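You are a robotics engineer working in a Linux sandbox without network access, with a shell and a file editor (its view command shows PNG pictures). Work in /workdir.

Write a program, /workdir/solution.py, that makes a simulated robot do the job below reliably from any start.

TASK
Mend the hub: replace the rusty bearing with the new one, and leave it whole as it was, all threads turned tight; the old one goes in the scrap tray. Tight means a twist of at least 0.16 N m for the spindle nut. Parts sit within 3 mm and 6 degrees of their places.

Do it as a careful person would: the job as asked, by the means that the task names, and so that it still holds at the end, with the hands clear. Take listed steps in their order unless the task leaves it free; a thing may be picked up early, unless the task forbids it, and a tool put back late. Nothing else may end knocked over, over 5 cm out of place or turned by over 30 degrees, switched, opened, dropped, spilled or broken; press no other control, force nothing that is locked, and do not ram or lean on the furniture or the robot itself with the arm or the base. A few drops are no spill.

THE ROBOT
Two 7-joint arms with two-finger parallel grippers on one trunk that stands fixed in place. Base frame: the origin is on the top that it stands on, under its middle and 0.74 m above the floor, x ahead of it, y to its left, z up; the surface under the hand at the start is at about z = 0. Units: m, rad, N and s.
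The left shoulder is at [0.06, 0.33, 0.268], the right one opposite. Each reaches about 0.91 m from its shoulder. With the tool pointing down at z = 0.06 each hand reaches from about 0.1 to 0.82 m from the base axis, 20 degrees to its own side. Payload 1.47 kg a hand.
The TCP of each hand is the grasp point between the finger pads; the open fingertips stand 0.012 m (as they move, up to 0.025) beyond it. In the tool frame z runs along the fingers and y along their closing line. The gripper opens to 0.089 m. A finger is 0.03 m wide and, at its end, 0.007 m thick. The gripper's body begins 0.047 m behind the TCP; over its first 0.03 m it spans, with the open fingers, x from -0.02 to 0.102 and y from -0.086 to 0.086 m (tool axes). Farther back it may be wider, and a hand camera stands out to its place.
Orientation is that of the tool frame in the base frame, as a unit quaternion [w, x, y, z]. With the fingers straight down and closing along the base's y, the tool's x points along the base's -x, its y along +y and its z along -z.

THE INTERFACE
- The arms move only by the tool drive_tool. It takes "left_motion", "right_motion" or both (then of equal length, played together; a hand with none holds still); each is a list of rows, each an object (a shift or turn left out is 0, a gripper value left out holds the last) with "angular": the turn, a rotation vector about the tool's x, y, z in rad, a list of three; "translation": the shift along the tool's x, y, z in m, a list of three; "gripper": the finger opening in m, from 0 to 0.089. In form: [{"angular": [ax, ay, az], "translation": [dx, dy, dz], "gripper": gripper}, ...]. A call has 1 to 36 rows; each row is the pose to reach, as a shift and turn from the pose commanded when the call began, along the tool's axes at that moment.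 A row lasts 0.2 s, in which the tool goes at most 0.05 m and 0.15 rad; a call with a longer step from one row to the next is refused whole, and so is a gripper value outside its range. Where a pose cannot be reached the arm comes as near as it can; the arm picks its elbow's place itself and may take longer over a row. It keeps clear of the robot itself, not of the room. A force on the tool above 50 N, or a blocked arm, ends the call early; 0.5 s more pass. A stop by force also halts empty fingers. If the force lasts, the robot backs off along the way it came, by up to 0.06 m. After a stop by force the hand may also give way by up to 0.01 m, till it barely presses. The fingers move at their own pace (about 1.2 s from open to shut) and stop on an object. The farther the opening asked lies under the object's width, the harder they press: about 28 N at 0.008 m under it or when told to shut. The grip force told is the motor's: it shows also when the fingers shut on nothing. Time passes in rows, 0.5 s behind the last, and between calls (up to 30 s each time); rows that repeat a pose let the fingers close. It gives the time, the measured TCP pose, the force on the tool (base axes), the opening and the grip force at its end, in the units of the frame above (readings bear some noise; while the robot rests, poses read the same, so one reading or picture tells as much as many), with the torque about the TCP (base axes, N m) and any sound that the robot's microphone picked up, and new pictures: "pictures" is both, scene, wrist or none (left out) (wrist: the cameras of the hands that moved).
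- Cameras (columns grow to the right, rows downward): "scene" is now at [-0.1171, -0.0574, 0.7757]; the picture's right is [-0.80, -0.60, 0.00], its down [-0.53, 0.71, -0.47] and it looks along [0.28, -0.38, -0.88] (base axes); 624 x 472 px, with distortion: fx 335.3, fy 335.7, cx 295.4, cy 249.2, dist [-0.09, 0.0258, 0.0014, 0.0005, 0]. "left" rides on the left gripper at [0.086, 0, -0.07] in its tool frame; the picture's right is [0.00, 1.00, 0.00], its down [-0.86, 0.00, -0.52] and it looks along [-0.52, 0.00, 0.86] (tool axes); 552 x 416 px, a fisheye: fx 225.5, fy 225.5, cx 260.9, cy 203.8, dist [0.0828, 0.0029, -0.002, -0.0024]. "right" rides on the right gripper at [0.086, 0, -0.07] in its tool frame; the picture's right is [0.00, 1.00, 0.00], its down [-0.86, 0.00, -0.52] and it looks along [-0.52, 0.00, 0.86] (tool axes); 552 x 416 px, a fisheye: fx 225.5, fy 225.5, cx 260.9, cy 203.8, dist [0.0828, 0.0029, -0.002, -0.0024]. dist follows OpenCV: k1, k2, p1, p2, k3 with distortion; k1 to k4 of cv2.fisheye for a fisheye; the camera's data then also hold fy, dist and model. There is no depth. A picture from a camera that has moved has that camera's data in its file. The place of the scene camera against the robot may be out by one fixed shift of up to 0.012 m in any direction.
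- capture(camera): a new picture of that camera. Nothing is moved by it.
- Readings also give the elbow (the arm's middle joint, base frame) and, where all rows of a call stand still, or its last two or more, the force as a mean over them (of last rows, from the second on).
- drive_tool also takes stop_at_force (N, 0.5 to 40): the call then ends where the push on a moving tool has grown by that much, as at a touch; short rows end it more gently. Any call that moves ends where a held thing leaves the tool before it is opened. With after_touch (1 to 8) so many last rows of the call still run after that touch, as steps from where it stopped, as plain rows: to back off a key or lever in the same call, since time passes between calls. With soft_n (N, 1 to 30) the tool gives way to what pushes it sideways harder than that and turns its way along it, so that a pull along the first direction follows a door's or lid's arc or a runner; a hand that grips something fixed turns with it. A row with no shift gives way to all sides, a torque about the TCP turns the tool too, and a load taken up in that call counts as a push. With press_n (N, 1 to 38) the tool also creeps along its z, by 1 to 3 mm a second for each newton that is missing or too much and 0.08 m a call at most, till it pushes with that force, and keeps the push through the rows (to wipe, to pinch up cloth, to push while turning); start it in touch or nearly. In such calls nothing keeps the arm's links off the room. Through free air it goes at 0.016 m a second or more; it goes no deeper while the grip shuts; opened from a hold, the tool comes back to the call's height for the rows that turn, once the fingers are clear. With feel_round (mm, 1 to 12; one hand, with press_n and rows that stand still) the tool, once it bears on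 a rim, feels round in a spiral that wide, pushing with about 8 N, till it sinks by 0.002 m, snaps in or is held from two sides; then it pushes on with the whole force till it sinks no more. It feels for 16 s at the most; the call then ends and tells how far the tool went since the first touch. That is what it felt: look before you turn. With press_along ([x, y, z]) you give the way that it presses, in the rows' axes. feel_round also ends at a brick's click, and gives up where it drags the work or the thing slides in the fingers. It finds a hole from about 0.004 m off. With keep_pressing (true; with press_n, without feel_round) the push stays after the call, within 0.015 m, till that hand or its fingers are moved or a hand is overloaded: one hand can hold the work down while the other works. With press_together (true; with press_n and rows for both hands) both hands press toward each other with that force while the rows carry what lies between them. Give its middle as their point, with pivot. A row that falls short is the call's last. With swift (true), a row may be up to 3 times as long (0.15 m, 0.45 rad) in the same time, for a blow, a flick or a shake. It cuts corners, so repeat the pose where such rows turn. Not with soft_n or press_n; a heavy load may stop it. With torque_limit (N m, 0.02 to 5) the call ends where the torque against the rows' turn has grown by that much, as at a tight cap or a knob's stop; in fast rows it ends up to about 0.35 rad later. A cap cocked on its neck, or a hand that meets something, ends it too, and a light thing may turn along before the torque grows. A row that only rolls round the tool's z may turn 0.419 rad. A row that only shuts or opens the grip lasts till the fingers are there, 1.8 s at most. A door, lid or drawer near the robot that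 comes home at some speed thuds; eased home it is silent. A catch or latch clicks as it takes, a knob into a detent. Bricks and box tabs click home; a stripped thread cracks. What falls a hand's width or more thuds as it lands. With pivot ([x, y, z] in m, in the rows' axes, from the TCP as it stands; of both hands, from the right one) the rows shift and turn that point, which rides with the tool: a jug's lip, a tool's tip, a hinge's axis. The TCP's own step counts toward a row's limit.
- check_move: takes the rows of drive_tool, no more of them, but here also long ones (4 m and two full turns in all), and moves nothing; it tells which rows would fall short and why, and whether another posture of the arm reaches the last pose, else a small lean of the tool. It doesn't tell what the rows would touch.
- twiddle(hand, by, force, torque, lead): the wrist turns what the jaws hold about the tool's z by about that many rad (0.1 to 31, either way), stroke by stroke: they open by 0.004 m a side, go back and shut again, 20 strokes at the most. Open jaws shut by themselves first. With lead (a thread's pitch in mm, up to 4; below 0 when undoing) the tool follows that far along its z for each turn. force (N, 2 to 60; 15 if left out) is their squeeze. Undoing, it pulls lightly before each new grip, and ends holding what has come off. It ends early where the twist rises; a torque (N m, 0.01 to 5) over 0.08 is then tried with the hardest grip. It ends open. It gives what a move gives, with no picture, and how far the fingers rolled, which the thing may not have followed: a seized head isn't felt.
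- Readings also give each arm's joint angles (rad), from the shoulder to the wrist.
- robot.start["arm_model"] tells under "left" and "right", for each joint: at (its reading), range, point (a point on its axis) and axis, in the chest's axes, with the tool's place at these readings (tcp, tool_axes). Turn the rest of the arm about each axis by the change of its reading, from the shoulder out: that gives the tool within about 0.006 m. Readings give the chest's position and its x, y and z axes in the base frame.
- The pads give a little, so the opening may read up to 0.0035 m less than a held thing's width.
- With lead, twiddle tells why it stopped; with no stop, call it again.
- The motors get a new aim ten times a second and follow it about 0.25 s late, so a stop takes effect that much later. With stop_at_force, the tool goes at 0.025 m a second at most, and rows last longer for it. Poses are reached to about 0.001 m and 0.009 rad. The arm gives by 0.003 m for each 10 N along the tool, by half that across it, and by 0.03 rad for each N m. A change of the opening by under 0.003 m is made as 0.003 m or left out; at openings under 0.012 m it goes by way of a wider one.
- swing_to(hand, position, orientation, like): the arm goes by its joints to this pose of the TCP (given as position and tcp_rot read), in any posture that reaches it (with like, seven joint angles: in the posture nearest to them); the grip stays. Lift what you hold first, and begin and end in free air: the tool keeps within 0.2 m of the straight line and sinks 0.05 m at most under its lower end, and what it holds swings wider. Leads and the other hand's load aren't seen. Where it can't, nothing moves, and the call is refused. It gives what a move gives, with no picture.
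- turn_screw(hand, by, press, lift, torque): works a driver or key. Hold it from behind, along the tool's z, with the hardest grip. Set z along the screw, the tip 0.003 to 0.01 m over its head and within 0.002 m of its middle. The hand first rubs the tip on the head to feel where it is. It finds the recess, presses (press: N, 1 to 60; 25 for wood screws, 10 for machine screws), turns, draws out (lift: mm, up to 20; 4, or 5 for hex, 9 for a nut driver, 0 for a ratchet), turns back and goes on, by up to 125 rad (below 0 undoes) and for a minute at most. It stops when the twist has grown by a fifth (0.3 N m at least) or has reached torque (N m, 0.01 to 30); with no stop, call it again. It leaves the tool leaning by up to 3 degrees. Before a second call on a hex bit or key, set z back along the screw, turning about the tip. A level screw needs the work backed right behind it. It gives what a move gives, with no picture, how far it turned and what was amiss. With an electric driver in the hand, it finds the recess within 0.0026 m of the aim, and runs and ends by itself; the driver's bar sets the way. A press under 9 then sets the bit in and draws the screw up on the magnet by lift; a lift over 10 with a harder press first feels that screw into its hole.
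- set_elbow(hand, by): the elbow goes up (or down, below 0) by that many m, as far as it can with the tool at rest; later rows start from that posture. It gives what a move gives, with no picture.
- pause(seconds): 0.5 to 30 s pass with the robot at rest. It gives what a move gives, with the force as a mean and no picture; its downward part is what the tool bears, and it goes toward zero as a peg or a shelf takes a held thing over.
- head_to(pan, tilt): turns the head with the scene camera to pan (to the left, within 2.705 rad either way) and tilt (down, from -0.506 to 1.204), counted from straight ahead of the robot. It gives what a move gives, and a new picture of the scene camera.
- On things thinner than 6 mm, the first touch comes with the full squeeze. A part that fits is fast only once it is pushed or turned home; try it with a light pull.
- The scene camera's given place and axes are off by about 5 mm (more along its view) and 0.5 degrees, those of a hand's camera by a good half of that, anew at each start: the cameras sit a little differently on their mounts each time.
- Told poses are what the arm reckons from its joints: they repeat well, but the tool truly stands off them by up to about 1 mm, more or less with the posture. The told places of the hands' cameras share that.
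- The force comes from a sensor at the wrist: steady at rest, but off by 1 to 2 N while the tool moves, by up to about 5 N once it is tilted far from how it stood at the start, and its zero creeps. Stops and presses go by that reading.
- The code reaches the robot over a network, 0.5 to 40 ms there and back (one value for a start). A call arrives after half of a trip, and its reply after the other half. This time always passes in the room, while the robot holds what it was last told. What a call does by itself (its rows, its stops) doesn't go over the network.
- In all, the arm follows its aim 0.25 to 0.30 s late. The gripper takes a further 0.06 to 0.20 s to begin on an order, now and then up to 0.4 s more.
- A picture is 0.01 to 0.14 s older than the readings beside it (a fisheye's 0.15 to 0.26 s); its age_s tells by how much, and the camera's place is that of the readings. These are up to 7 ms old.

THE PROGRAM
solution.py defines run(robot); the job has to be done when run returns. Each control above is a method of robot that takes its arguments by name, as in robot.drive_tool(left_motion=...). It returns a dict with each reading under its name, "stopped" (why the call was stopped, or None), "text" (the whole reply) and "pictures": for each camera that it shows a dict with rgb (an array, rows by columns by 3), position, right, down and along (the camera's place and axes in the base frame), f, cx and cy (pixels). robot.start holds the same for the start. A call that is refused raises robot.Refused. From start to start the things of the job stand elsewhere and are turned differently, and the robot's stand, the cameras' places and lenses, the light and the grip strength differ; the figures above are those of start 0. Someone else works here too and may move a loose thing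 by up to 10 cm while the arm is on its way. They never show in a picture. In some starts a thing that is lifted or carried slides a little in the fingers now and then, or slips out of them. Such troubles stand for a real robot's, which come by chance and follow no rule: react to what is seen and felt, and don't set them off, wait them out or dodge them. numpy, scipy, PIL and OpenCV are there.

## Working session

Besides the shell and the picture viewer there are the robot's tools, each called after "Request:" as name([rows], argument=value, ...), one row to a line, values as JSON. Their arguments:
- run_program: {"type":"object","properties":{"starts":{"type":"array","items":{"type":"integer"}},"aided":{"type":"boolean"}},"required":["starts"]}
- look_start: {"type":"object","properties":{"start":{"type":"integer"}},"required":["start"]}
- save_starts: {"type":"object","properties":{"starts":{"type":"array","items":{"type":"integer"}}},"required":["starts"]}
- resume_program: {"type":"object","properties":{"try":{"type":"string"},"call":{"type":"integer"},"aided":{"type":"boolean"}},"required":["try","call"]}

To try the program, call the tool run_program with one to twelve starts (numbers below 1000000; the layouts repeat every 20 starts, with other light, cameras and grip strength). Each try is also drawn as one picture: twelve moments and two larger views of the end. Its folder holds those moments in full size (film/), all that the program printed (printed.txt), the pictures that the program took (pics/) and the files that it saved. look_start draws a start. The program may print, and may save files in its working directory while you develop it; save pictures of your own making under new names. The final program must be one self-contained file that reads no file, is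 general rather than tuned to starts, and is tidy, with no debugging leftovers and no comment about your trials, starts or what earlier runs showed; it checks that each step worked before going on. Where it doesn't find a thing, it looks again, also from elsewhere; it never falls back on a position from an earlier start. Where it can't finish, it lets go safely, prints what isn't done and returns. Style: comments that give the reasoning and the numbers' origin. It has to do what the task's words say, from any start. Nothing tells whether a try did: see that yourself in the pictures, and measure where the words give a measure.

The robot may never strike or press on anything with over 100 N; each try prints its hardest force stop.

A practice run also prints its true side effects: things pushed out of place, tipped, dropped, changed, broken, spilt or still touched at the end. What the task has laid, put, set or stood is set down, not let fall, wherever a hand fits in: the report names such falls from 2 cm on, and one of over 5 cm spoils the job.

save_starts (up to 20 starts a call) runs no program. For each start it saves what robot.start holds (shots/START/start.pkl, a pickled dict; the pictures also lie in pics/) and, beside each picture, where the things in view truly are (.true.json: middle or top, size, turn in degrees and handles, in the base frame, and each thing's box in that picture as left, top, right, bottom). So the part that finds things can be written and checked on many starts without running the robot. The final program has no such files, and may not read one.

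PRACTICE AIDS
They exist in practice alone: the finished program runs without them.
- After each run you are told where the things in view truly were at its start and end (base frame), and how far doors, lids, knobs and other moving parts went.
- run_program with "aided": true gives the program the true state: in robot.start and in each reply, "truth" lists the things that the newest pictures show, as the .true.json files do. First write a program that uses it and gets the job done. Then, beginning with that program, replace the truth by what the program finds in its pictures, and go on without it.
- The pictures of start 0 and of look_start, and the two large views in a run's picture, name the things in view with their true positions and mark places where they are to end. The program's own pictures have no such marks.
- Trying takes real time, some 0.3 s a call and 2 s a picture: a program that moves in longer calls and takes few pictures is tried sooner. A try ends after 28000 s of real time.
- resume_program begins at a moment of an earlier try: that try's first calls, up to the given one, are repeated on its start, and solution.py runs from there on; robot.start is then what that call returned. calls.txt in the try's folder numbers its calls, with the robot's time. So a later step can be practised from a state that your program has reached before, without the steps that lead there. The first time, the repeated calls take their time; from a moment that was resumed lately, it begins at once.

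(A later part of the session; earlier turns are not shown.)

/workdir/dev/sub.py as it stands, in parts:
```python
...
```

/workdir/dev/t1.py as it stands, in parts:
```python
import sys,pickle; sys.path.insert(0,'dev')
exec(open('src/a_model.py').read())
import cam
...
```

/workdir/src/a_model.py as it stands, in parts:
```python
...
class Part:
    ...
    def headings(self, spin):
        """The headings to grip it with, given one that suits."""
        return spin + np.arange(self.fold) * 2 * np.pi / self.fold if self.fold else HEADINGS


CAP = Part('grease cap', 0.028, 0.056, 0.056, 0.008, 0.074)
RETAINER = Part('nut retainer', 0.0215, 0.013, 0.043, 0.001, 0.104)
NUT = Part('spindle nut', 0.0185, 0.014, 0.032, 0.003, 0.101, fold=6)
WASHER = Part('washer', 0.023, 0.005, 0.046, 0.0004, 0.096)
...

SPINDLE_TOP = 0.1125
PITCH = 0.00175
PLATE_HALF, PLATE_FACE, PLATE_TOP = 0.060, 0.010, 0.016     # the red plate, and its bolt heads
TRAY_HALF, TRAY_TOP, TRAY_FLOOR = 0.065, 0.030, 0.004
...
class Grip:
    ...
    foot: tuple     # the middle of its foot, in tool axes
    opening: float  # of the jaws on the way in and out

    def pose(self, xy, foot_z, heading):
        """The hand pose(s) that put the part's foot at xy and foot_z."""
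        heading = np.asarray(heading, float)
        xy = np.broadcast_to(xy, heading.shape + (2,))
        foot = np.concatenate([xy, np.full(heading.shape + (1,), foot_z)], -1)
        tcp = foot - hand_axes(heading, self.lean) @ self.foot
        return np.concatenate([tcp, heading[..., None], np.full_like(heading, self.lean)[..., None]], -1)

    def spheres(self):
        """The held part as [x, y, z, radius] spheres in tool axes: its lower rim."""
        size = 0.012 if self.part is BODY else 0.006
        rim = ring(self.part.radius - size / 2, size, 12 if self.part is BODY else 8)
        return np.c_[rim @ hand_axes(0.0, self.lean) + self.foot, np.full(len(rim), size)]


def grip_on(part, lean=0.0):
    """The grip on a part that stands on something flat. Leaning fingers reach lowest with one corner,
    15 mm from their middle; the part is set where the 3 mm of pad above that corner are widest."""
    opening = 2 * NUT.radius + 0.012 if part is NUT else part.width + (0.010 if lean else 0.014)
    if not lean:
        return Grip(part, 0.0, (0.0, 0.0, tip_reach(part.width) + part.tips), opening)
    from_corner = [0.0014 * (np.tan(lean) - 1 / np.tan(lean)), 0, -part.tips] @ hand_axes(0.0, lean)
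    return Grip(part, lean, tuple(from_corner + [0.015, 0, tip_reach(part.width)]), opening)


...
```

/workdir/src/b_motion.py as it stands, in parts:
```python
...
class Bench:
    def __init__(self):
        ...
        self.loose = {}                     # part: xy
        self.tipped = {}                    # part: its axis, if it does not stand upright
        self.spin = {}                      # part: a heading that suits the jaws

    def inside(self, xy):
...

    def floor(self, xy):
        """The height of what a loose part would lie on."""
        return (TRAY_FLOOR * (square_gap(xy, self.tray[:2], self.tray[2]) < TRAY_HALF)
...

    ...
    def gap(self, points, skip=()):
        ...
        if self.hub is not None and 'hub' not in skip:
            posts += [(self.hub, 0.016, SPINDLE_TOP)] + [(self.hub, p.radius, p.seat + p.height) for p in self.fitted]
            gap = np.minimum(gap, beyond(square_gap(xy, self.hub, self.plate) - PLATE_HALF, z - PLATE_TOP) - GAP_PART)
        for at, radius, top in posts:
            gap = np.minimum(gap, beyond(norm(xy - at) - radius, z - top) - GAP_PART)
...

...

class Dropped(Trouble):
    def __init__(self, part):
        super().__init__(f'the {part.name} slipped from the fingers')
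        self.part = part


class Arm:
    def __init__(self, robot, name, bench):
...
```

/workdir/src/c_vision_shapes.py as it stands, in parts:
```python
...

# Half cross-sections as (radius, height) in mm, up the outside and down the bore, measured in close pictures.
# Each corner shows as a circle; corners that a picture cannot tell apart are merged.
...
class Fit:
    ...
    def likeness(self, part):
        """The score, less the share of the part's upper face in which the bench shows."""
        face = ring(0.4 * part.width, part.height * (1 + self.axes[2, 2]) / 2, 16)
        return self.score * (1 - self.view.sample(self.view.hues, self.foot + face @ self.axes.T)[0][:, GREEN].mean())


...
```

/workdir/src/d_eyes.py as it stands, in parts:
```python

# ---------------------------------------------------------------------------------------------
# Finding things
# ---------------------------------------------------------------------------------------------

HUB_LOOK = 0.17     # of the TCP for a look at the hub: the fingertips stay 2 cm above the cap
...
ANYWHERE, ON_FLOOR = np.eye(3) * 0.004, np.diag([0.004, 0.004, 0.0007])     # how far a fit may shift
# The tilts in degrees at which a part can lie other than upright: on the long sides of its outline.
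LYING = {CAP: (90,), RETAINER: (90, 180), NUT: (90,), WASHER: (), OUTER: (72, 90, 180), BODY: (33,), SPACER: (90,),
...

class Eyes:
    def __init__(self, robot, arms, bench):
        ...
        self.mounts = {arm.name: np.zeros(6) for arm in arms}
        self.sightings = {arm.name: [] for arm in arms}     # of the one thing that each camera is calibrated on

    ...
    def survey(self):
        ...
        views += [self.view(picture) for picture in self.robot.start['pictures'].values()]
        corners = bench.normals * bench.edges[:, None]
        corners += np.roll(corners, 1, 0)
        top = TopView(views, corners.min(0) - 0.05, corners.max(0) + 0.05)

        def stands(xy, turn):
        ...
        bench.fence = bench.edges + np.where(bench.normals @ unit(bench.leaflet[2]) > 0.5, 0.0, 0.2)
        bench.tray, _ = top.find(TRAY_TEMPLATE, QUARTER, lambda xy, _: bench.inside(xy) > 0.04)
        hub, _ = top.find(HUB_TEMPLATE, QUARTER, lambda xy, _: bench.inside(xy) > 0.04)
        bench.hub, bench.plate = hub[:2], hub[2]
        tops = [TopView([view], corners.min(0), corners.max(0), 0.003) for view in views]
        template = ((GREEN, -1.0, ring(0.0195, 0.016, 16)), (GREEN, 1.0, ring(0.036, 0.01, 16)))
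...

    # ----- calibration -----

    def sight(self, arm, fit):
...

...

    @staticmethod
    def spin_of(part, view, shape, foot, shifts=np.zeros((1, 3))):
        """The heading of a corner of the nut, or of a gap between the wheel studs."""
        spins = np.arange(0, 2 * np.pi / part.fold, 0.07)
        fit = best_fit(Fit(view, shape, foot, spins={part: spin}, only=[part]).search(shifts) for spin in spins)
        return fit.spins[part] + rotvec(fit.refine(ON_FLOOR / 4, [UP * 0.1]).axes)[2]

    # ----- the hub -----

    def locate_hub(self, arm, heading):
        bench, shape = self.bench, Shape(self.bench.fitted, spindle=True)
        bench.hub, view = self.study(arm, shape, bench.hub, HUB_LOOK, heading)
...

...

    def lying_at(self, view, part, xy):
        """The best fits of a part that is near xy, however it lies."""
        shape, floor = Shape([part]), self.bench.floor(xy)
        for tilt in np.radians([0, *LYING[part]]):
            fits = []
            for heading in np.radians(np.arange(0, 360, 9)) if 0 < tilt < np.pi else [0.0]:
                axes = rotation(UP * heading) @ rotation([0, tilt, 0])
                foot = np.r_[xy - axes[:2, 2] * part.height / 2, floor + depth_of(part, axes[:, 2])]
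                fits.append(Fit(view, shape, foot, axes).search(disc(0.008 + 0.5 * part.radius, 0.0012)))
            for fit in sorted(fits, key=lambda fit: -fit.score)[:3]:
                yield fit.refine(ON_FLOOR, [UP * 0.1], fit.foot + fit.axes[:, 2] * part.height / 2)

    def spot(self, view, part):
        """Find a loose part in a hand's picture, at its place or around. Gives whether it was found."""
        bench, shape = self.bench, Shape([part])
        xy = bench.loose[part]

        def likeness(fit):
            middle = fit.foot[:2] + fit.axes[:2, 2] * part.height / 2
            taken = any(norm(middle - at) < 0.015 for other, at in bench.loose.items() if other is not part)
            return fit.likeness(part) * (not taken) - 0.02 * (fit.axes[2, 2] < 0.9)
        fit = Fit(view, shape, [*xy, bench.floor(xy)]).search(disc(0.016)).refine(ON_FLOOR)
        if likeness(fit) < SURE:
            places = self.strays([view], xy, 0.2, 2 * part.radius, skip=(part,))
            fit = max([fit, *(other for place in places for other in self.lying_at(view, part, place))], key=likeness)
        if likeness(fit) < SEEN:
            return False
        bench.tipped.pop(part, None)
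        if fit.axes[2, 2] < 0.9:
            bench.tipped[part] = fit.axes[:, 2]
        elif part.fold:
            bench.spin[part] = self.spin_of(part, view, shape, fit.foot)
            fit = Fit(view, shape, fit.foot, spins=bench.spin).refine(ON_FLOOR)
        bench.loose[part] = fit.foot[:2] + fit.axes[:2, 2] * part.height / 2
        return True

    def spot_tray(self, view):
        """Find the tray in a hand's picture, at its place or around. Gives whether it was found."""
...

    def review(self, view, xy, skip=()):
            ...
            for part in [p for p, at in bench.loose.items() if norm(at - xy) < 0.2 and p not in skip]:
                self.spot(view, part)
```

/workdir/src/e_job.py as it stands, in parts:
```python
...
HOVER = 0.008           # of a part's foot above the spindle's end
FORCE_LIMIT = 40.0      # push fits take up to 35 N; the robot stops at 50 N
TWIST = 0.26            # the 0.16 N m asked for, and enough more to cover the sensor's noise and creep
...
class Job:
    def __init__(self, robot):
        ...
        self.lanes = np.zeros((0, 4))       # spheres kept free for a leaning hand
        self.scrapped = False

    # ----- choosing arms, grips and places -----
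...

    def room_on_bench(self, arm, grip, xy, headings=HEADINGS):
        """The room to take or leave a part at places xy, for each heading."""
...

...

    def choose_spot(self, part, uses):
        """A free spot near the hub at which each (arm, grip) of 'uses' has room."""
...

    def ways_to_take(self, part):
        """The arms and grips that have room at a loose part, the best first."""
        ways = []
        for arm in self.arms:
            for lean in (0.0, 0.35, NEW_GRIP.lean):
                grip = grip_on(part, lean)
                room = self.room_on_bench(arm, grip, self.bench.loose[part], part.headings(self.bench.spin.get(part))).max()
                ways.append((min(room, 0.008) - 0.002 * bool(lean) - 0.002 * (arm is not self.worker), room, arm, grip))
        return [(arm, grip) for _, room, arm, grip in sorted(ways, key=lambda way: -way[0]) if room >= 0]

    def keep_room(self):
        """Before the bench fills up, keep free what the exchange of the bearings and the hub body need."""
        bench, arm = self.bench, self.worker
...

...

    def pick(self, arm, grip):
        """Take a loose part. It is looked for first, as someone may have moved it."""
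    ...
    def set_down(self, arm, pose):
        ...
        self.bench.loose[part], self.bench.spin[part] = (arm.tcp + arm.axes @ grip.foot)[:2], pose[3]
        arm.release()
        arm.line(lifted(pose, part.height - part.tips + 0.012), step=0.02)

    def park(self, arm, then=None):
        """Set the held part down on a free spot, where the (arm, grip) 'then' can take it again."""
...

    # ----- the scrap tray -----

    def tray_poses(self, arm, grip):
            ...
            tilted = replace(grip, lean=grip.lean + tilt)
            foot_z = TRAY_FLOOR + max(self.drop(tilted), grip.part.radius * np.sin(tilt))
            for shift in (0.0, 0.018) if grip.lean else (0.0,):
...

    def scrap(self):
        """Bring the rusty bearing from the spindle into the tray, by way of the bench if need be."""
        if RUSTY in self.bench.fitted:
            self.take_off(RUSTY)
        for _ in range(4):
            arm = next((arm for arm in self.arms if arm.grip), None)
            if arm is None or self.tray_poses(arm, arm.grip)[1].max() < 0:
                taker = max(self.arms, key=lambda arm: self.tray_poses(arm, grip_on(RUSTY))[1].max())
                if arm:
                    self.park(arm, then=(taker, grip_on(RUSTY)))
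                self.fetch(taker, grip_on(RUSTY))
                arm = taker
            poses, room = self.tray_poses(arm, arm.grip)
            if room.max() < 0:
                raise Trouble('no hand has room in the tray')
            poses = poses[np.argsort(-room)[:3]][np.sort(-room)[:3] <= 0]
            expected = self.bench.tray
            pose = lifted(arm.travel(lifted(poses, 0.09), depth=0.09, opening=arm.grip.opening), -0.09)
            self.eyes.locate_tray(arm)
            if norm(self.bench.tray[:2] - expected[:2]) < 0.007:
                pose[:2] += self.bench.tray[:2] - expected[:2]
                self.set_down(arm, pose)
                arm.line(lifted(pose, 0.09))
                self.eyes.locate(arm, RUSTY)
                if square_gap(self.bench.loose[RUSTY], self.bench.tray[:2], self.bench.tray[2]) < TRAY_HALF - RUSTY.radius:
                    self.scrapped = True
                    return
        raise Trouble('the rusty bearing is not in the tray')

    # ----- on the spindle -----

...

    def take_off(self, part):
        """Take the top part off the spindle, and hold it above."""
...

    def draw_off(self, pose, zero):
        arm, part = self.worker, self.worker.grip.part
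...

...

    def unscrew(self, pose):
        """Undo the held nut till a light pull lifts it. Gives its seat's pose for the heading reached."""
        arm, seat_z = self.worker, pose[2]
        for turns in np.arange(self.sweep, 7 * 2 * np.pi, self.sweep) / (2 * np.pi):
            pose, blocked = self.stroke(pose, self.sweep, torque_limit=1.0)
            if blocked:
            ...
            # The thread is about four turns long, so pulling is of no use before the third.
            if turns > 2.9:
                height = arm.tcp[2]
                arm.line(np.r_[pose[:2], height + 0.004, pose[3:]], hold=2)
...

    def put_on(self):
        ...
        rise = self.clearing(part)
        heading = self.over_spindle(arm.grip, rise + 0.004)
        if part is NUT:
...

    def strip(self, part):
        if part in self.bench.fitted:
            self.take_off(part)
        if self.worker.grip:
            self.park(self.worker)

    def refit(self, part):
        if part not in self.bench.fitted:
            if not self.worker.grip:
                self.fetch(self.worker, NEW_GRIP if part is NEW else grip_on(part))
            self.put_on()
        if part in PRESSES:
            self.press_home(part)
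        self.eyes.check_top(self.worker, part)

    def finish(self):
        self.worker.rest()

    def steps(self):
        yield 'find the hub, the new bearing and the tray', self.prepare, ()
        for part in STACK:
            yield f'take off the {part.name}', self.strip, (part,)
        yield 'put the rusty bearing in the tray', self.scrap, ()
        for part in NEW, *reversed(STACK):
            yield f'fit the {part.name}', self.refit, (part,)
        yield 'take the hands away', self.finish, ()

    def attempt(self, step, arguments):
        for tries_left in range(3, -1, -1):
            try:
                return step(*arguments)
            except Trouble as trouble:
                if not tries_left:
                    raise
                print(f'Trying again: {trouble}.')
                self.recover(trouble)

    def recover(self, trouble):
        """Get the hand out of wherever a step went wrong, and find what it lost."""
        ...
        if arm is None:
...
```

View /workdir/pics/strays.png

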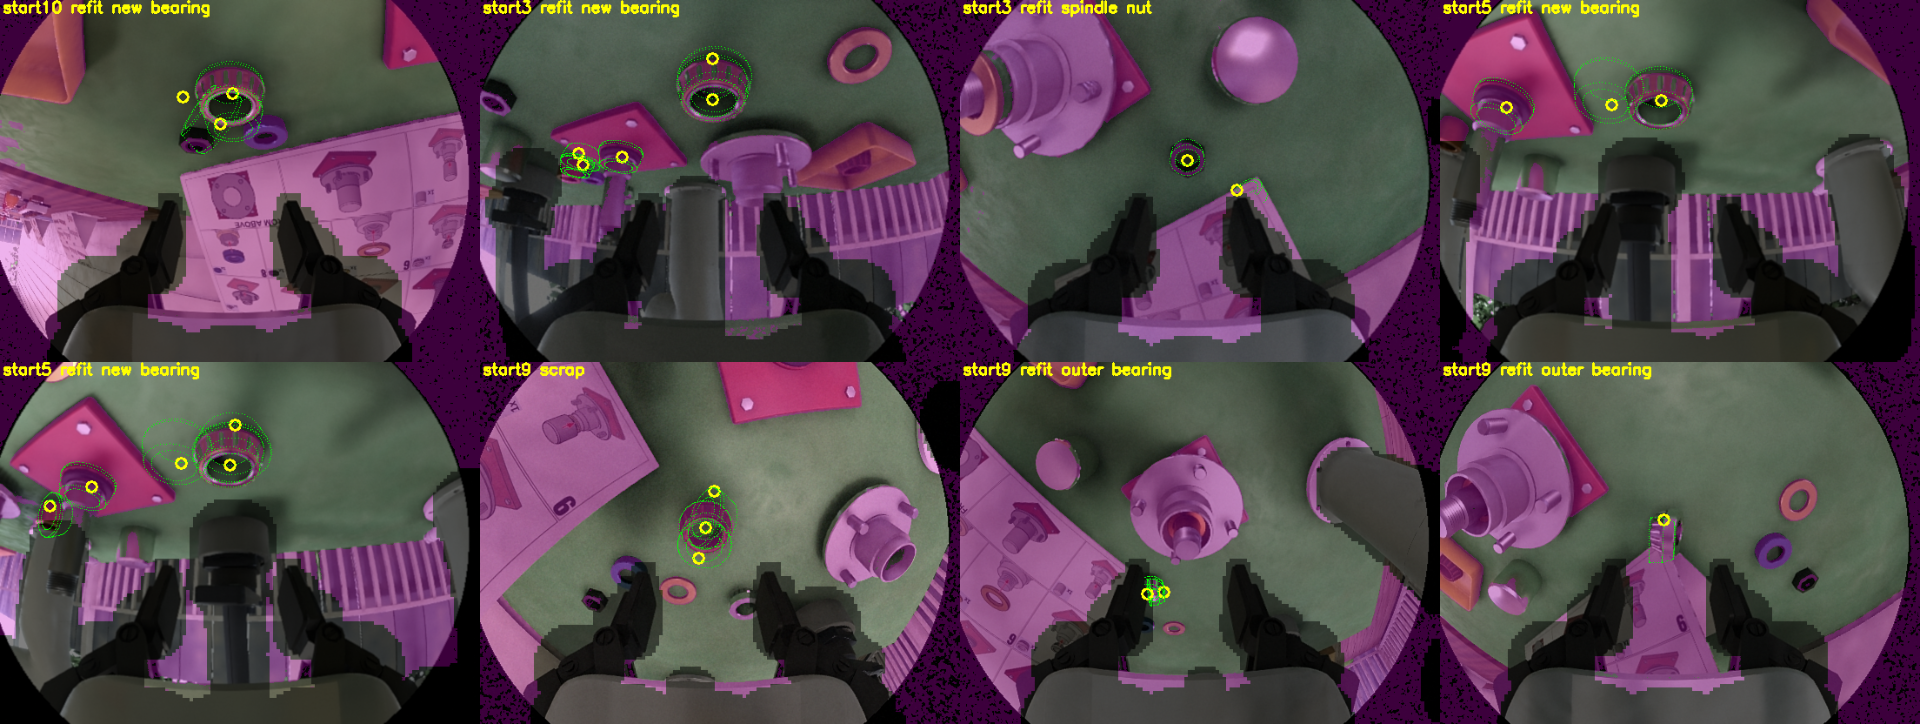

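```bash
cd /workdir; cat > /tmp/e.py <<'E'
exec(open('/workdir/dev/sub.py').read())
# ---- model
s=open('src/c_vision_shapes.py').read()
a=s.index('# Half cross-sections'); b=s.index('FAINT = ')
sections=s[a:b]; open('src/c_vision_shapes.py','w').write(s[:a]+s[b:])
sub('src/a_model.py',
("""        return spin + np.arange(self.fold) * 2 * np.pi / self.fold if self.fold else HEADINGS
""","""        return spin + np.arange(self.fold) * 2 * np.pi / self.fold if self.fold else HEADINGS

    def middle(self, tilt):
        \"\"\"The height of its middle when it rests at a tilt.\"\"\"
        return ((np.array(SECTIONS[self]) / 1000 - (0, self.height / 2)) @ (abs(np.sin(tilt)), -np.cos(tilt))).max()
"""),
("""
SPINDLE_TOP = 0.1125
""","\n"+sections+"""# The tilts in degrees at which a part can lie other than upright: on the long sides of its section.
LYING = {CAP: (90,), RETAINER: (90, 180), NUT: (90,), WASHER: (), OUTER: (72, 90, 180), BODY: (33,), SPACER: (90,),
         RUSTY: (106, 180), NEW: (106, 180)}

SPINDLE_TOP = 0.1125
"""),
("""    opening: float  # of the jaws on the way in and out
""","""    opening: float  # of the jaws on the way in and out
    tilt: float = 0.0   # of the part, toward the heading; 'foot' is then the place that its middle is over

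    @property
    def tips(self):
        \"\"\"How high the fingertips are above the part's foot, at their lowest corner.\"\"\"
        corner = np.array([0.015 * np.sign(self.lean), 0, tip_reach(self.part.width)])
        return (hand_axes(0.0, self.lean) @ (corner - self.foot))[2]

    @property
    def drop(self):
        \"\"\"How high the part's foot still is when the fingers meet the bench.\"\"\"
        return max(0.0, -self.tips)

    @property
    def depth(self):
        \"\"\"How far the fingertips reach down past the part's top.\"\"\"
        return 2 * self.part.middle(self.tilt) - self.tips

    def leaning(self, lean):
        \"\"\"The same hold with the hand at another lean.\"\"\"
        tilt = self.tilt + lean - self.lean
        middle = self.foot + self.part.middle(self.tilt) * UP @ hand_axes(0.0, self.lean)
        return replace(self, lean=lean, tilt=tilt, foot=tuple(middle - self.part.middle(tilt) * UP @ hand_axes(0.0, lean)))
"""),
("""def grip_on(part, lean=0.0):
    \"\"\"The grip on a part that stands on something flat. Leaning fingers reach lowest with one corner,
    15 mm from their middle; the part is set where the 3 mm of pad above that corner are widest.\"\"\"
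    opening = 2 * NUT.radius + 0.012 if part is NUT else part.width + (0.010 if lean else 0.014)
    if not lean:
        return Grip(part, 0.0, (0.0, 0.0, tip_reach(part.width) + part.tips), opening)
""","""def grip_on(part, lean=0.0, tilt=0.0):
    \"\"\"The grip on a part that rests on something flat.\"\"\"
    opening = 2 * NUT.radius + 0.012 if part is NUT else part.width + (0.010 if lean and not tilt else 0.014)
    if tilt:
        # The usual place on the part's side comes 6 mm from the fingers' ends, or as near as the bench allows.
        pinch = part.middle(tilt) * UP + (part.tips + 0.004 - part.height / 2) * np.array([np.sin(tilt), 0, np.cos(tilt)])
        pinch[2] = max(pinch[2], 0.002 + 0.006 * np.cos(lean) + 0.015 * np.sin(lean))
        return Grip(part, lean, tuple([0, 0, tip_reach(part.width) - 0.006] - pinch @ hand_axes(0.0, lean)), opening, tilt)
    if not lean:
        return Grip(part, 0.0, (0.0, 0.0, tip_reach(part.width) + part.tips), opening)
    # Leaning fingers reach lowest with one corner, 15 mm from their middle. The part is set where
    # the 3 mm of pad above that corner are widest.
"""),
("""

# ---------------------------------------------------------------------------------------------
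# The things of the job.""","""

class Lost(Trouble):
    def __init__(self, part, how='is not where it was'):
        super().__init__(f'the {part.name} {how}')
        self.part = part


class Dropped(Lost):
    def __init__(self, part):
        super().__init__(part, 'slipped from the fingers')


# ---------------------------------------------------------------------------------------------
# The things of the job."""))
# ---- motion
sub('src/b_motion.py',
("""class Dropped(Trouble):
    def __init__(self, part):
        super().__init__(f'the {part.name} slipped from the fingers')
        self.part = part


""",""),
("""        self.tipped = {}                    # part: its axis, if it does not stand upright
        self.spin = {}                      # part: a heading that suits the jaws
""","""        self.tipped = {}                    # part: its tilt, if it does not stand upright
        self.spin = {}                      # part: a heading that suits the jaws

    def headings(self, part):
        \"\"\"The headings to grip a loose part with. One that lies on its side is gripped across its axis.\"\"\"
        return np.array([self.spin[part]]) if 0 < self.tipped.get(part, 0) < 3 else part.headings(self.spin.get(part))
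"""),
("""            posts += [(self.hub, 0.016, SPINDLE_TOP)] + [(self.hub, p.radius, p.seat + p.height) for p in self.fitted]
            gap = np.minimum(gap, beyond(square_gap(xy, self.hub, self.plate) - PLATE_HALF, z - PLATE_TOP) - GAP_PART)
""","""            posts += [(self.hub, 0.016, SPINDLE_TOP), (self.hub, NEW.radius, NEW.seat)]
            posts += [(self.hub, p.radius, p.seat + p.height) for p in self.fitted]
            # To take a part that has fallen on the plate, the fingers must go down to it.
            if not any(self.floor(self.loose[p]) > TRAY_FLOOR for p in skip if p in self.loose):
                gap = np.minimum(gap, beyond(square_gap(xy, self.hub, self.plate) - PLATE_HALF, z - PLATE_TOP) - GAP_PART)
"""))
# ---- eyes
sub('src/c_vision_shapes.py',
("""        \"\"\"The score, less the share of the part's upper face in which the bench shows.\"\"\"
""","""        \"\"\"The score, made less if much of the outline is hidden or the bench shows where the part's top should be.\"\"\"
"""),
("""        return self.score * (1 - self.view.sample(self.view.hues, self.foot + face @ self.axes.T)[0][:, GREEN].mean())
""","""        green = self.view.sample(self.view.hues, self.foot + face @ self.axes.T)[0][:, GREEN].mean()
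        return self.score * ramp(self.shown, 0.0, 0.8) * ramp(green, 1.0, 0.35)     # bright steel mirrors some green
"""))
s=open('src/d_eyes.py').read()
a=s.index('# The tilts in degrees'); b=s.index('class Eyes')
s=s[:a]+'\n\n'+s[b:]
a=s.index('    def lying_at'); b=s.index('    def spot_tray')
s=s[:a]+'''    def lying_at(self, view, part, xy):
        """The best fits of a part that is near xy, however it lies."""
        shape, floor = Shape([part]), self.bench.floor(xy)
        for tilt in np.radians([0, *LYING[part]]):
            fits = []
            for heading in np.radians(np.arange(0, 360, 9)) if 0 < tilt < np.pi else [0.0]:
                axes = rotation(UP * heading) @ rotation([0, tilt, 0])
                foot = np.r_[xy, floor + part.middle(tilt)] - axes[:, 2] * part.height / 2
                fits.append(Fit(view, shape, foot, axes).search(disc(0.008 + 0.5 * part.radius, 0.0012)))
            for fit in sorted(fits, key=lambda fit: -fit.score)[:3]:
                yield fit.refine(ON_FLOOR, [UP * 0.1], fit.foot + fit.axes[:, 2] * part.height / 2)

    def spot(self, view, part, xy, least=SEEN):
        """Find a loose part in a hand's picture, at xy or around. Gives the likeness, or 0 if it is under 'least'."""
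        bench, shape = self.bench, Shape([part])

        def likeness(fit):
            middle = fit.foot[:2] + fit.axes[:2, 2] * part.height / 2
            taken = any(norm(middle - at) < 0.015 for other, at in bench.loose.items() if other is not part)
            return fit.likeness(part) * (not taken) - 0.02 * (fit.axes[2, 2] < 0.9)
        fit = Fit(view, shape, [*xy, bench.floor(xy)]).search(disc(0.016)).refine(ON_FLOOR)
        if likeness(fit) < SURE or part in bench.tipped:
            places = [xy] + self.strays([view], xy, 0.2, 2 * part.radius, skip=(part,))
            fit = max([fit, *(other for place in places for other in self.lying_at(view, part, place))], key=likeness)
        found = likeness(fit)
        if found < least:
            return 0.0
        bench.tipped.pop(part, None)
        if fit.axes[2, 2] < 0.9:
            bench.tipped[part], bench.spin[part] = round(np.arccos(max(fit.axes[2, 2], -1)), 2), bearing_of(fit.axes[:, 2])
        elif part.fold:
            bench.spin[part] = self.spin_of(part, view, shape, fit.foot)
            fit = Fit(view, shape, fit.foot, spins=bench.spin).refine(ON_FLOOR)
        bench.loose[part] = fit.foot[:2] + fit.axes[:2, 2] * part.height / 2
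        return found

'''+s[b:]
open('src/d_eyes.py','w').write(s)
sub('src/d_eyes.py',("                self.spot(view, part)\n","                self.spot(view, part, bench.loose[part], SURE)\n"),
("""        bench.tray, _ = top.find(TRAY_TEMPLATE, QUARTER, lambda xy, _: bench.inside(xy) > 0.04)
        hub""","""        self.survey_tray(views)
        hub"""),
("""    # ----- calibration -----
""","""    def survey_tray(self, views):
        bench = self.bench
        bench.tray, _ = TopView(views, *bench.bounds()).find(TRAY_TEMPLATE, QUARTER, lambda xy, _: bench.inside(xy) > 0.04)

    # ----- calibration -----
"""),
("""        corners = bench.normals * bench.edges[:, None]
        corners += np.roll(corners, 1, 0)
        top = TopView(views, corners.min(0) - 0.05, corners.max(0) + 0.05)
""","""        top = TopView(views, *bench.bounds())
"""),
("TopView([view], corners.min(0), corners.max(0), 0.003)","TopView([view], *bench.bounds(), 0.003)"))
sub('src/b_motion.py',("""    def floor(self, xy):
""","""    def bounds(self):
        \"\"\"The lowest and highest xy of the bench top, with a margin.\"\"\"
        middles = self.normals * self.edges[:, None]
        corners = middles + np.roll(middles, 1, 0)
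        return corners.min(0) - 0.05, corners.max(0) + 0.05

    def floor(self, xy):
"""))
# ---- job
s=open('src/e_job.py').read()
def swap(start,end,new):
    global s
    a=s.index(start); b=s.index(end,a) if end else len(s); s=s[:a]+new+s[b:]
swap('    def room_on_bench','    def choose_spot','''    @staticmethod
    def room_on_bench(arm, grip, xy, headings=HEADINGS):
        """The room to take or leave a part at places xy, for each heading."""
        xy = np.asarray(xy)[..., None, :]
        poses = grip.pose(xy, grip.drop, np.broadcast_to(headings, xy.shape[:-2] + headings.shape))
        return arm.rate(poses, LOOK_HEIGHT - grip.tips, opening=grip.opening, skip=(grip.part,))

    def room_to_take(self, arm, grip):
        return self.room_on_bench(arm, grip, self.bench.loose[grip.part], self.bench.headings(grip.part)).max()

''')
swap('    def ways_to_take','    def keep_room','''    def ways_to_take(self, part):
        """The arms and grips that have room at a loose part, the best first. An upright hand is best for an
        upright part; a tipped one is righted the better, the farther the hand can lean back afterwards."""
        ways, tilt = [], self.bench.tipped.get(part, 0.0)
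        for arm in self.arms:
            for lean in (0.0, 0.35, NEW_GRIP.lean):
                grip = grip_on(part, lean, tilt)
                room, handicap = self.room_to_take(arm, grip), (bool(lean) != bool(tilt)) + (arm is not self.worker)
                ways.append((min(room, 0.008) - 0.002 * handicap, room, arm, grip))
        return [(arm, grip) for _, room, arm, grip in sorted(ways, key=lambda way: -way[0]) if room >= 0]

''')
swap('    def pick(','    # ----- the scrap tray','''    def find(self, part):
        """Look for a loose part from above its last place, and then wherever the head sees something unknown."""
        bench, last, best = self.bench, self.bench.loose[part], 0.0

        def places():
            yield last
            self.active.rest()
            yield from self.eyes.strays(self.eyes.sweep(), last, 0.5, 2 * part.radius, skip=(part,))
        for xy in places():
            poses = np.array([[*xy, HUB_LOOK, heading, 0] for heading in HEADINGS])
            arm = next((arm for arm in (self.worker, self.worker.other) if arm.rate(poses, 0.0).max() > 0), None)
            if arm:
                self.use(arm).travel(arm.best(poses, 0.0), opening=0.089)
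                best = max(best, self.eyes.spot(self.eyes.look(arm), part, xy, max(best, SEEN)))
            if best > SURE:
                return
        if not best:
            raise Lost(part, 'is not to be found')

    def pick(self, arm, grip):
        """Look at a loose part from close by, and take it if it lies as expected. Gives whether it was taken."""
        part, bench, eyes = grip.part, self.bench, self.eyes
        expected, rise, free = bench.loose[part], LOOK_HEIGHT - grip.tips, dict(opening=grip.opening, skip=(part,))
        poses = self.use(arm).best(grip.pose(expected, 0.0, bench.headings(part)), rise, **free)
        heading = arm.travel(lifted(poses, rise), depth=rise, **free)[3]
        view = eyes.look(arm)
        if not eyes.spot(view, part, expected):
            raise Lost(part)
        xy, turn = bench.loose[part], min(wrap(bench.headings(part) - heading), key=abs)
        eyes.review(view, xy, skip=(part,))
        if arm.name not in eyes.sightings and part not in bench.tipped:
            bench.loose[part], _ = eyes.study(arm, Shape([part]), xy, LOOK_HEIGHT + 0.025, heading)
            return False
        pose = grip.pose(xy, bench.floor(xy), heading + turn)
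        if (norm(xy - expected) > 0.008 or abs(turn) > 0.15 or bench.tipped.get(part, 0.0) != grip.tilt
                or arm.rate(pose, rise, **free) < -0.003):
            return False
        arm.line(lifted(pose, grip.depth + 0.006), hold=1)
        if arm.touch(pose, 0.005, step=0.004, force=3):
            raise Trouble(f'the fingers met something beside the {part.name}')
        # On a thin part the told height is not enough: feel for the bench. The tips reach farther as they close.
        if grip.tips < 0.0015 and arm.touch(pose, -0.008, step=0.001, force=2):
            pose[2] = arm.tcp[2] + grip.tips + (tip_reach(part.width) - tip_reach(arm.width)) * np.cos(grip.lean)
        arm.line(pose, step=0.004, hold=1)
        # The jaws centre the part between them; across them it stays where it was seen.
        off = np.r_[xy - (arm.tcp + arm.axes @ grip.foot)[:2], 0] @ arm.axes * [1, 0, 1]
        arm.close(replace(grip, foot=tuple(grip.foot + off)))
        del bench.loose[part]
        bench.tipped.pop(part, None)
        arm.line(lifted(pose, 0.02), step=0.01)
        if grip.tilt:
            arm.line(lifted(pose, LOOK_HEIGHT))
            arm.grip = arm.grip.leaning(max(grip.lean - grip.tilt, LEAN_BACK))
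        return True

    def fetch(self, arm, grip):
        """Get a part into a grip. If it lies tipped, or that grip has no room there, it first goes to a free spot."""
        part = grip.part
        for _ in range(12):
            for holder in self.arms:
                if holder.grip:
                    self.park(holder, then=(arm, grip))
            direct = part not in self.bench.tipped and self.room_to_take(arm, grip) > 0.001
            ways = [(arm, grip)] if direct else self.ways_to_take(part)
            if not ways:
                raise Lost(part, 'lies where no hand has room')
            if self.pick(*ways[0]) and ways[0] == (arm, grip):
                return
        raise Trouble(f'the {part.name} does not stay as it is seen')

    def set_down(self, arm, pose):
        """Lower the held part from 15 mm above a pose till it stands, let go and lift the hand off."""
        grip, part = arm.grip, arm.grip.part
        arm.line(lifted(pose, 0.015), step=0.01, hold=1)
        if not arm.touch(pose, -0.012, step=0.0015):
            raise Trouble(f'the {part.name} finds nothing to stand on')
        self.bench.loose[part], self.bench.spin[part] = (arm.tcp + arm.axes @ grip.foot)[:2], pose[3]
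        arm.release()
        arm.line(lifted(pose, grip.depth + 0.012), step=0.02)

    def park(self, arm, then=None):
        """Set the held part down on a free spot, where the (arm, grip) 'then' can take it again."""
        grip, part, bench = arm.grip, arm.grip.part, self.bench
        uses = [(self.use(arm), grip)] + [then] * bool(then)
        spot = self.kept.get(NEW if part is RUSTY else part)
        for _ in range(3):
            if (spot is None or bench.floor_gap(spot) < part.radius
                    or min(self.room_on_bench(*use, spot).max() for use in uses) < 0.002):
                spot = self.choose_spot(NEW if part is RUSTY else part, uses)
            poses = arm.best(grip.pose(spot, grip.drop, HEADINGS), LOOK_HEIGHT, opening=grip.opening)
            pose = lifted(arm.travel(lifted(poses, 0.04), depth=0.04, opening=grip.opening), -0.04)
            self.eyes.review(self.eyes.look(arm), spot)
            if bench.floor_gap(spot) > part.radius and arm.rate(pose, 0.04, opening=grip.opening) > -0.003:
                return self.set_down(arm, pose)
        raise Trouble(f'no spot stays free for the {part.name}')

''')
s=s.replace("max(self.drop(tilted), grip.part","max(tilted.drop, grip.part")
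swap('    def scrap(','    # ----- on the spindle','''    def scrap(self):
        """Bring the rusty bearing from the spindle into the tray, by way of the bench if need be."""
        bench, eyes = self.bench, self.eyes
        if RUSTY in bench.fitted:
            self.take_off(RUSTY)
        for _ in range(5):
            if RUSTY in bench.loose and square_gap(bench.loose[RUSTY], bench.tray[:2], bench.tray[2]) < TRAY_HALF - 0.015:
                return
            arm = next((arm for arm in self.arms if arm.grip), None)
            if arm is None or arm.grip.lean < -0.3 or self.tray_poses(arm, arm.grip)[1].max() < 0:
                arm = max(self.arms, key=lambda arm: self.tray_poses(arm, grip_on(RUSTY))[1].max())
                self.fetch(arm, grip_on(RUSTY))
            poses, room = self.tray_poses(arm, arm.grip)
            if room.max() < 0:
                raise Trouble('no hand has room in the tray')
            poses, expected = poses[np.argsort(-room)[:3]][np.sort(-room)[:3] <= 0], bench.tray
            pose = lifted(arm.travel(lifted(poses, 0.09), depth=0.09, opening=arm.grip.opening), -0.09)
            if not eyes.spot_tray(eyes.look(arm)):
                eyes.survey_tray(eyes.sweep())
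            if norm(bench.tray[:2] - expected[:2]) < 0.007 and abs(wrap(bench.tray[2] - expected[2], np.pi / 2)) < 0.15:
                pose[:2] += bench.tray[:2] - expected[:2]
                self.set_down(arm, pose)
                arm.line(lifted(pose, 0.09))
                if not eyes.spot(eyes.look(arm), RUSTY, bench.loose[RUSTY]):
                    raise Lost(RUSTY)
        raise Trouble('the rusty bearing is not in the tray')

''')
swap('    def take_off(','    def draw_off','''    def check_top(self, part):
        """How far the top part sits above its seat, as seen from where the hand is or else from the side."""
        arm, bench = self.worker, self.bench
        rise, start = self.eyes.rise_of(arm, part), arm.pose
        if rise is None:
            poses = np.array([[*bench.hub, HUB_LOOK, heading, 0] for heading in HEADINGS])
            arm.travel(arm.best(poses, 0.0, near=start[3] + 1.0))
            rise = self.eyes.rise_of(arm, part)
        if rise is None:
            bench.fitted.remove(part)
            bench.loose[part] = bench.hub
            raise Lost(part, 'is not on the spindle')
        # The pictures tell the height to 3 mm.
        return rise if rise > 0.0035 else 0.0

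    def take_off(self, part):
        """Take the top part off the spindle, and hold it above."""
        arm, bench = self.worker, self.bench
        grip = {RUSTY: RUSTY_GRIP, NEW: replace(RUSTY_GRIP, part=NEW), WASHER: WASHER_GRIP}.get(part, grip_on(part))
        clear = max(self.clearing(part), 0.04)
        self.over_spindle(grip, clear)
        rise = self.check_top(part)
        heading = self.over_spindle(grip, clear)
        if part is NUT:
            heading += wrap(bench.spin[NUT] - heading + self.sweep / 2, np.pi / 3) - self.sweep / 2
        pose = grip.pose(bench.hub, part.seat, heading)
        arm.line(lifted(pose, clear), hold=1)
        zero = arm.force
        if arm.touch(pose, rise, step=0.005, force=4):
            raise Trouble(f'the fingers met something beside the {part.name}')
        arm.close(grip)
        if part is NUT:
            pose = self.unscrew(pose, rise)
        self.draw_off(pose, zero)
        bench.fitted.remove(part)
        self.eyes.check_grip(arm)

''')
s=s.replace('''    def unscrew(self, pose):
        """Undo the held nut till a light pull lifts it. Gives its seat's pose for the heading reached."""
        arm, seat_z = self.worker, pose[2]
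        for turns in np.arange(self.sweep, 7 * 2 * np.pi, self.sweep) / (2 * np.pi):
''','''    def unscrew(self, pose, rise):
        """Undo the nut, held at a rise over its seat's pose, till a light pull lifts it. Gives that pose, as turned."""
        arm, seat_z, pose = self.worker, pose[2], lifted(pose, rise)
        for _ in np.arange(0, 7 * 2 * np.pi, self.sweep):
''').replace("            if turns > 2.9:\n","            if pose[2] - seat_z > 2.9 * PITCH:\n")
s=s.replace("heading = self.over_spindle(arm.grip, rise + 0.004)","heading = self.over_spindle(arm.grip, rise + 0.012)     # it may have slid down in the fingers")
s=s.replace('''        arm.release()
        bench.fitted.append(part)
''','''        arm.release()
        bench.fitted.append(part)
        bench.spin[part] = arm.pose[3]
''')
swap('    def strip(',None,'''    def strip(self, part):
        if part in self.bench.fitted:
            self.take_off(part)
        else:
            self.fetch(self.worker, grip_on(part))      # it was dropped, and may be in the way
        self.park(self.worker)

    def refit(self, part):
        if part not in self.bench.fitted:
            self.fetch(self.worker, NEW_GRIP if part is NEW else grip_on(part))
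            self.put_on()
        # It is on the spindle after a mishap. The close fits only need pressing; others are fitted anew unless seated.
        elif part in (NUT, RETAINER, CAP) or self.check_top(part) > (0.02 if part in PRESSES else 0.0):
            self.take_off(part)
            self.put_on()
        if part in PRESSES:
            self.press_home(part)
        if self.check_top(part) > 0.005:
            raise Trouble(f'the {part.name} sits too high')

    def steps(self):
        yield 'find the hub, the new bearing and the tray', self.prepare, ()
        for part in STACK:
            yield f'take off the {part.name}', self.strip, (part,)
        yield 'put the rusty bearing in the tray', self.scrap, ()
        for part in NEW, *reversed(STACK):
            yield f'fit the {part.name}', self.refit, (part,)

    # ----- mishaps -----

    def attempt(self, step, arguments):
        for tries in range(TRIES):
            try:
                if tries:
                    self.recover()
                return step(*arguments)
            except Trouble as trouble:
                self.note(trouble)
                if tries == TRIES - 1:
                    raise
                print(f'Trying again: {trouble}.')

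    def note(self, trouble):
        if isinstance(trouble, Lost):
            self.lost = trouble.part
        if isinstance(trouble, Dropped):
            self.bench.fitted = [part for part in self.bench.fitted if part is not self.lost]
            self.bench.loose[self.lost] = self.active.tcp[:2]
            self.active.jaws(self.lost.width + 0.012)

    def back_off(self):
        """Get the hand up out of wherever it is. A part that is still on the spindle stays there."""
        arm = self.active
        at_hub = norm(arm.tcp[:2] - self.bench.hub) < 0.04
        if arm.grip and at_hub and (arm.grip.part in self.bench.fitted or arm.tcp[2] + (arm.axes @ arm.grip.foot)[2] < SPINDLE_TOP):
            self.bench.fitted = [part for part in self.bench.fitted if part is not arm.grip.part] + [arm.grip.part]
            arm.release()
        arm.line(np.r_[arm.tcp[:2], max(arm.tcp[2], HUB_LOOK if at_hub else 0.11), arm.pose[3:]], step=0.01)

    def recover(self):
        """Back off, and find what was lost: on the spindle or on the bench."""
        bench, part = self.bench, self.lost
        if self.active:
            self.back_off()
        if part and norm(bench.loose[part] - bench.hub) < 0.04 and self.eyes.rise_of(self.active, part) is not None:
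            del bench.loose[part]
            bench.fitted.append(part)
        elif part:
            self.find(part)
        self.lost = None

    def withdraw(self):
        """Set down whatever is still held, and take the hand away."""
        arm = self.active
        for move in self.back_off, lambda: arm.grip and self.park(arm), self.let_go, self.back_off, arm.rest:
            try:
                move()
            except (Trouble, arm.robot.Refused) as trouble:
                print(f'While withdrawing: {trouble}.')

    def let_go(self):
        """For want of a free spot, lower a held part onto whatever is under it."""
        arm = self.active
        if arm.grip and arm.touch(arm.pose, -arm.tcp[2], step=0.004):
            arm.release()


def run(robot):
    job = Job(robot)
    steps = list(job.steps())
    for done, (_, step, arguments) in enumerate(steps):
        try:
            job.attempt(step, arguments)
        except (Trouble, robot.Refused) as trouble:
            print(f'Giving up: {trouble}. Not done: ' + '; '.join(name for name, *_ in steps[done:]) + '.')
            break
    else:
        print('The hub is mended.')
    if job.active:
        job.withdraw()
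''')
s=s.replace("        self.scrapped = False\n","        self.lost = None                    # a part that has to be looked for\n")
s=s.replace("FORCE_LIMIT = 40.0 ","LEAN_BACK = -1.2        # as far as the hand can lean, camera up, with its palm clear of the bench\nTRIES = 7               # at each step\nFORCE_LIMIT = 40.0 ")
open('src/e_job.py','w').write(s)
sub('src/d_eyes.py',("self.sightings = {arm.name: [] for arm in arms}     # of the one thing that each camera is calibrated on","self.sightings = {}     # arm's name: those of the one thing that its camera is calibrated on"))
E
python3 /tmp/e.py; cat dev/lib.py | head -40; sed -n 1,20p src/d_eyes.py
```

```text
import glob,pickle,json,sys
import numpy as np
src=''.join(open(f).read() for f in sorted(glob.glob('/workdir/src/[a-y]_*.py')))
exec(compile(src,'sol','exec'),globals())
def true_things(i):
    th={}
    for f in glob.glob(f'/workdir/shots/{i}/pics/*.true.json'):
        for t in json.load(open(f))['things']:
            if 'centre' in t: th[t['name']]=t
            elif t['name'] not in th: th[t['name']]=dict(t,centre=t['top'])
    return th
class StartOnly:
    def __init__(s,start): s.start=start
def sweep(i):
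    return pickle.load(open(glob.glob(f'/workdir/runs/02[01]_start{i}/sweep.pkl')[0],'rb'))
def arms_of(start,bench=None):
    r=StartOnly(start); b=bench or Bench(); L,R=Arm(r,'left',b),Arm(r,'right',b); L.other,R.other=R,L; return L,R
def tile(ims,cols):
    ims=list(ims)
    while len(ims)%cols: ims.append(ims[0]*0)
    return np.vstack([np.hstack(ims[i:i+cols]) for i in range(0,len(ims),cols)])
def true_bench(i):
    T=true_things(i); b=Bench()
    b.normals,b.edges=pickle.load(open('/workdir/dev/tables.pkl','rb'))[i]
    l=T['trailer hub leaflet']; a=np.radians(l['yaw']+90); b.leaflet=np.r_[np.array(l['centre'][:2])-0.0965*unit(a),a]
    b.fence=b.edges+np.where(b.normals@unit(a)>0.5,0,0.2)
    b.hub=np.array(T['grease cap']['centre'][:2]); b.tray=np.r_[T['scrap tray']['centre'][:2],np.radians(T['scrap tray']['yaw'])]
    b.loose={NEW:np.array(T['new bearing']['centre'][:2])}
    return b
def set_q(A,q):
    A.q=np.array(q); A.tcp,A.axes,_=A.chain.tool_at(A.q); A.aim=A.tcp,A.axes
def bar(r): return ''.join('#' if v>0.01 else '+' if v>0 else '.' for v in r)


# ---------------------------------------------------------------------------------------------
# Finding things
# ---------------------------------------------------------------------------------------------

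HUB_LOOK = 0.17     # of the TCP for a look at the hub: the fingertips stay 2 cm above the cap
# Outlines score 0.42 to 0.8 on their own part, up to 0.44 half on it, and up to 0.28 on other things.
SEEN, SURE = 0.31, 0.45
MOUNT_ERROR = np.repeat([0.002, 0.004], 3)      # per axis: the 3 mm and 0.3 degrees that a hand's camera may be off
QUARTER = np.radians(np.arange(0, 90, 5))       # the turns that a square thing can have
ANYWHERE, ON_FLOOR = np.eye(3) * 0.004, np.diag([0.004, 0.004, 0.0007])     # how far a fit may shift


class Eyes:
    def __init__(self, robot, arms, bench):
        self.robot, self.arms, self.bench = robot, arms, bench
        self.mounts = {arm.name: np.zeros(6) for arm in arms}
        self.sightings = {}     # arm's name: those of the one thing that its camera is calibrated on
```

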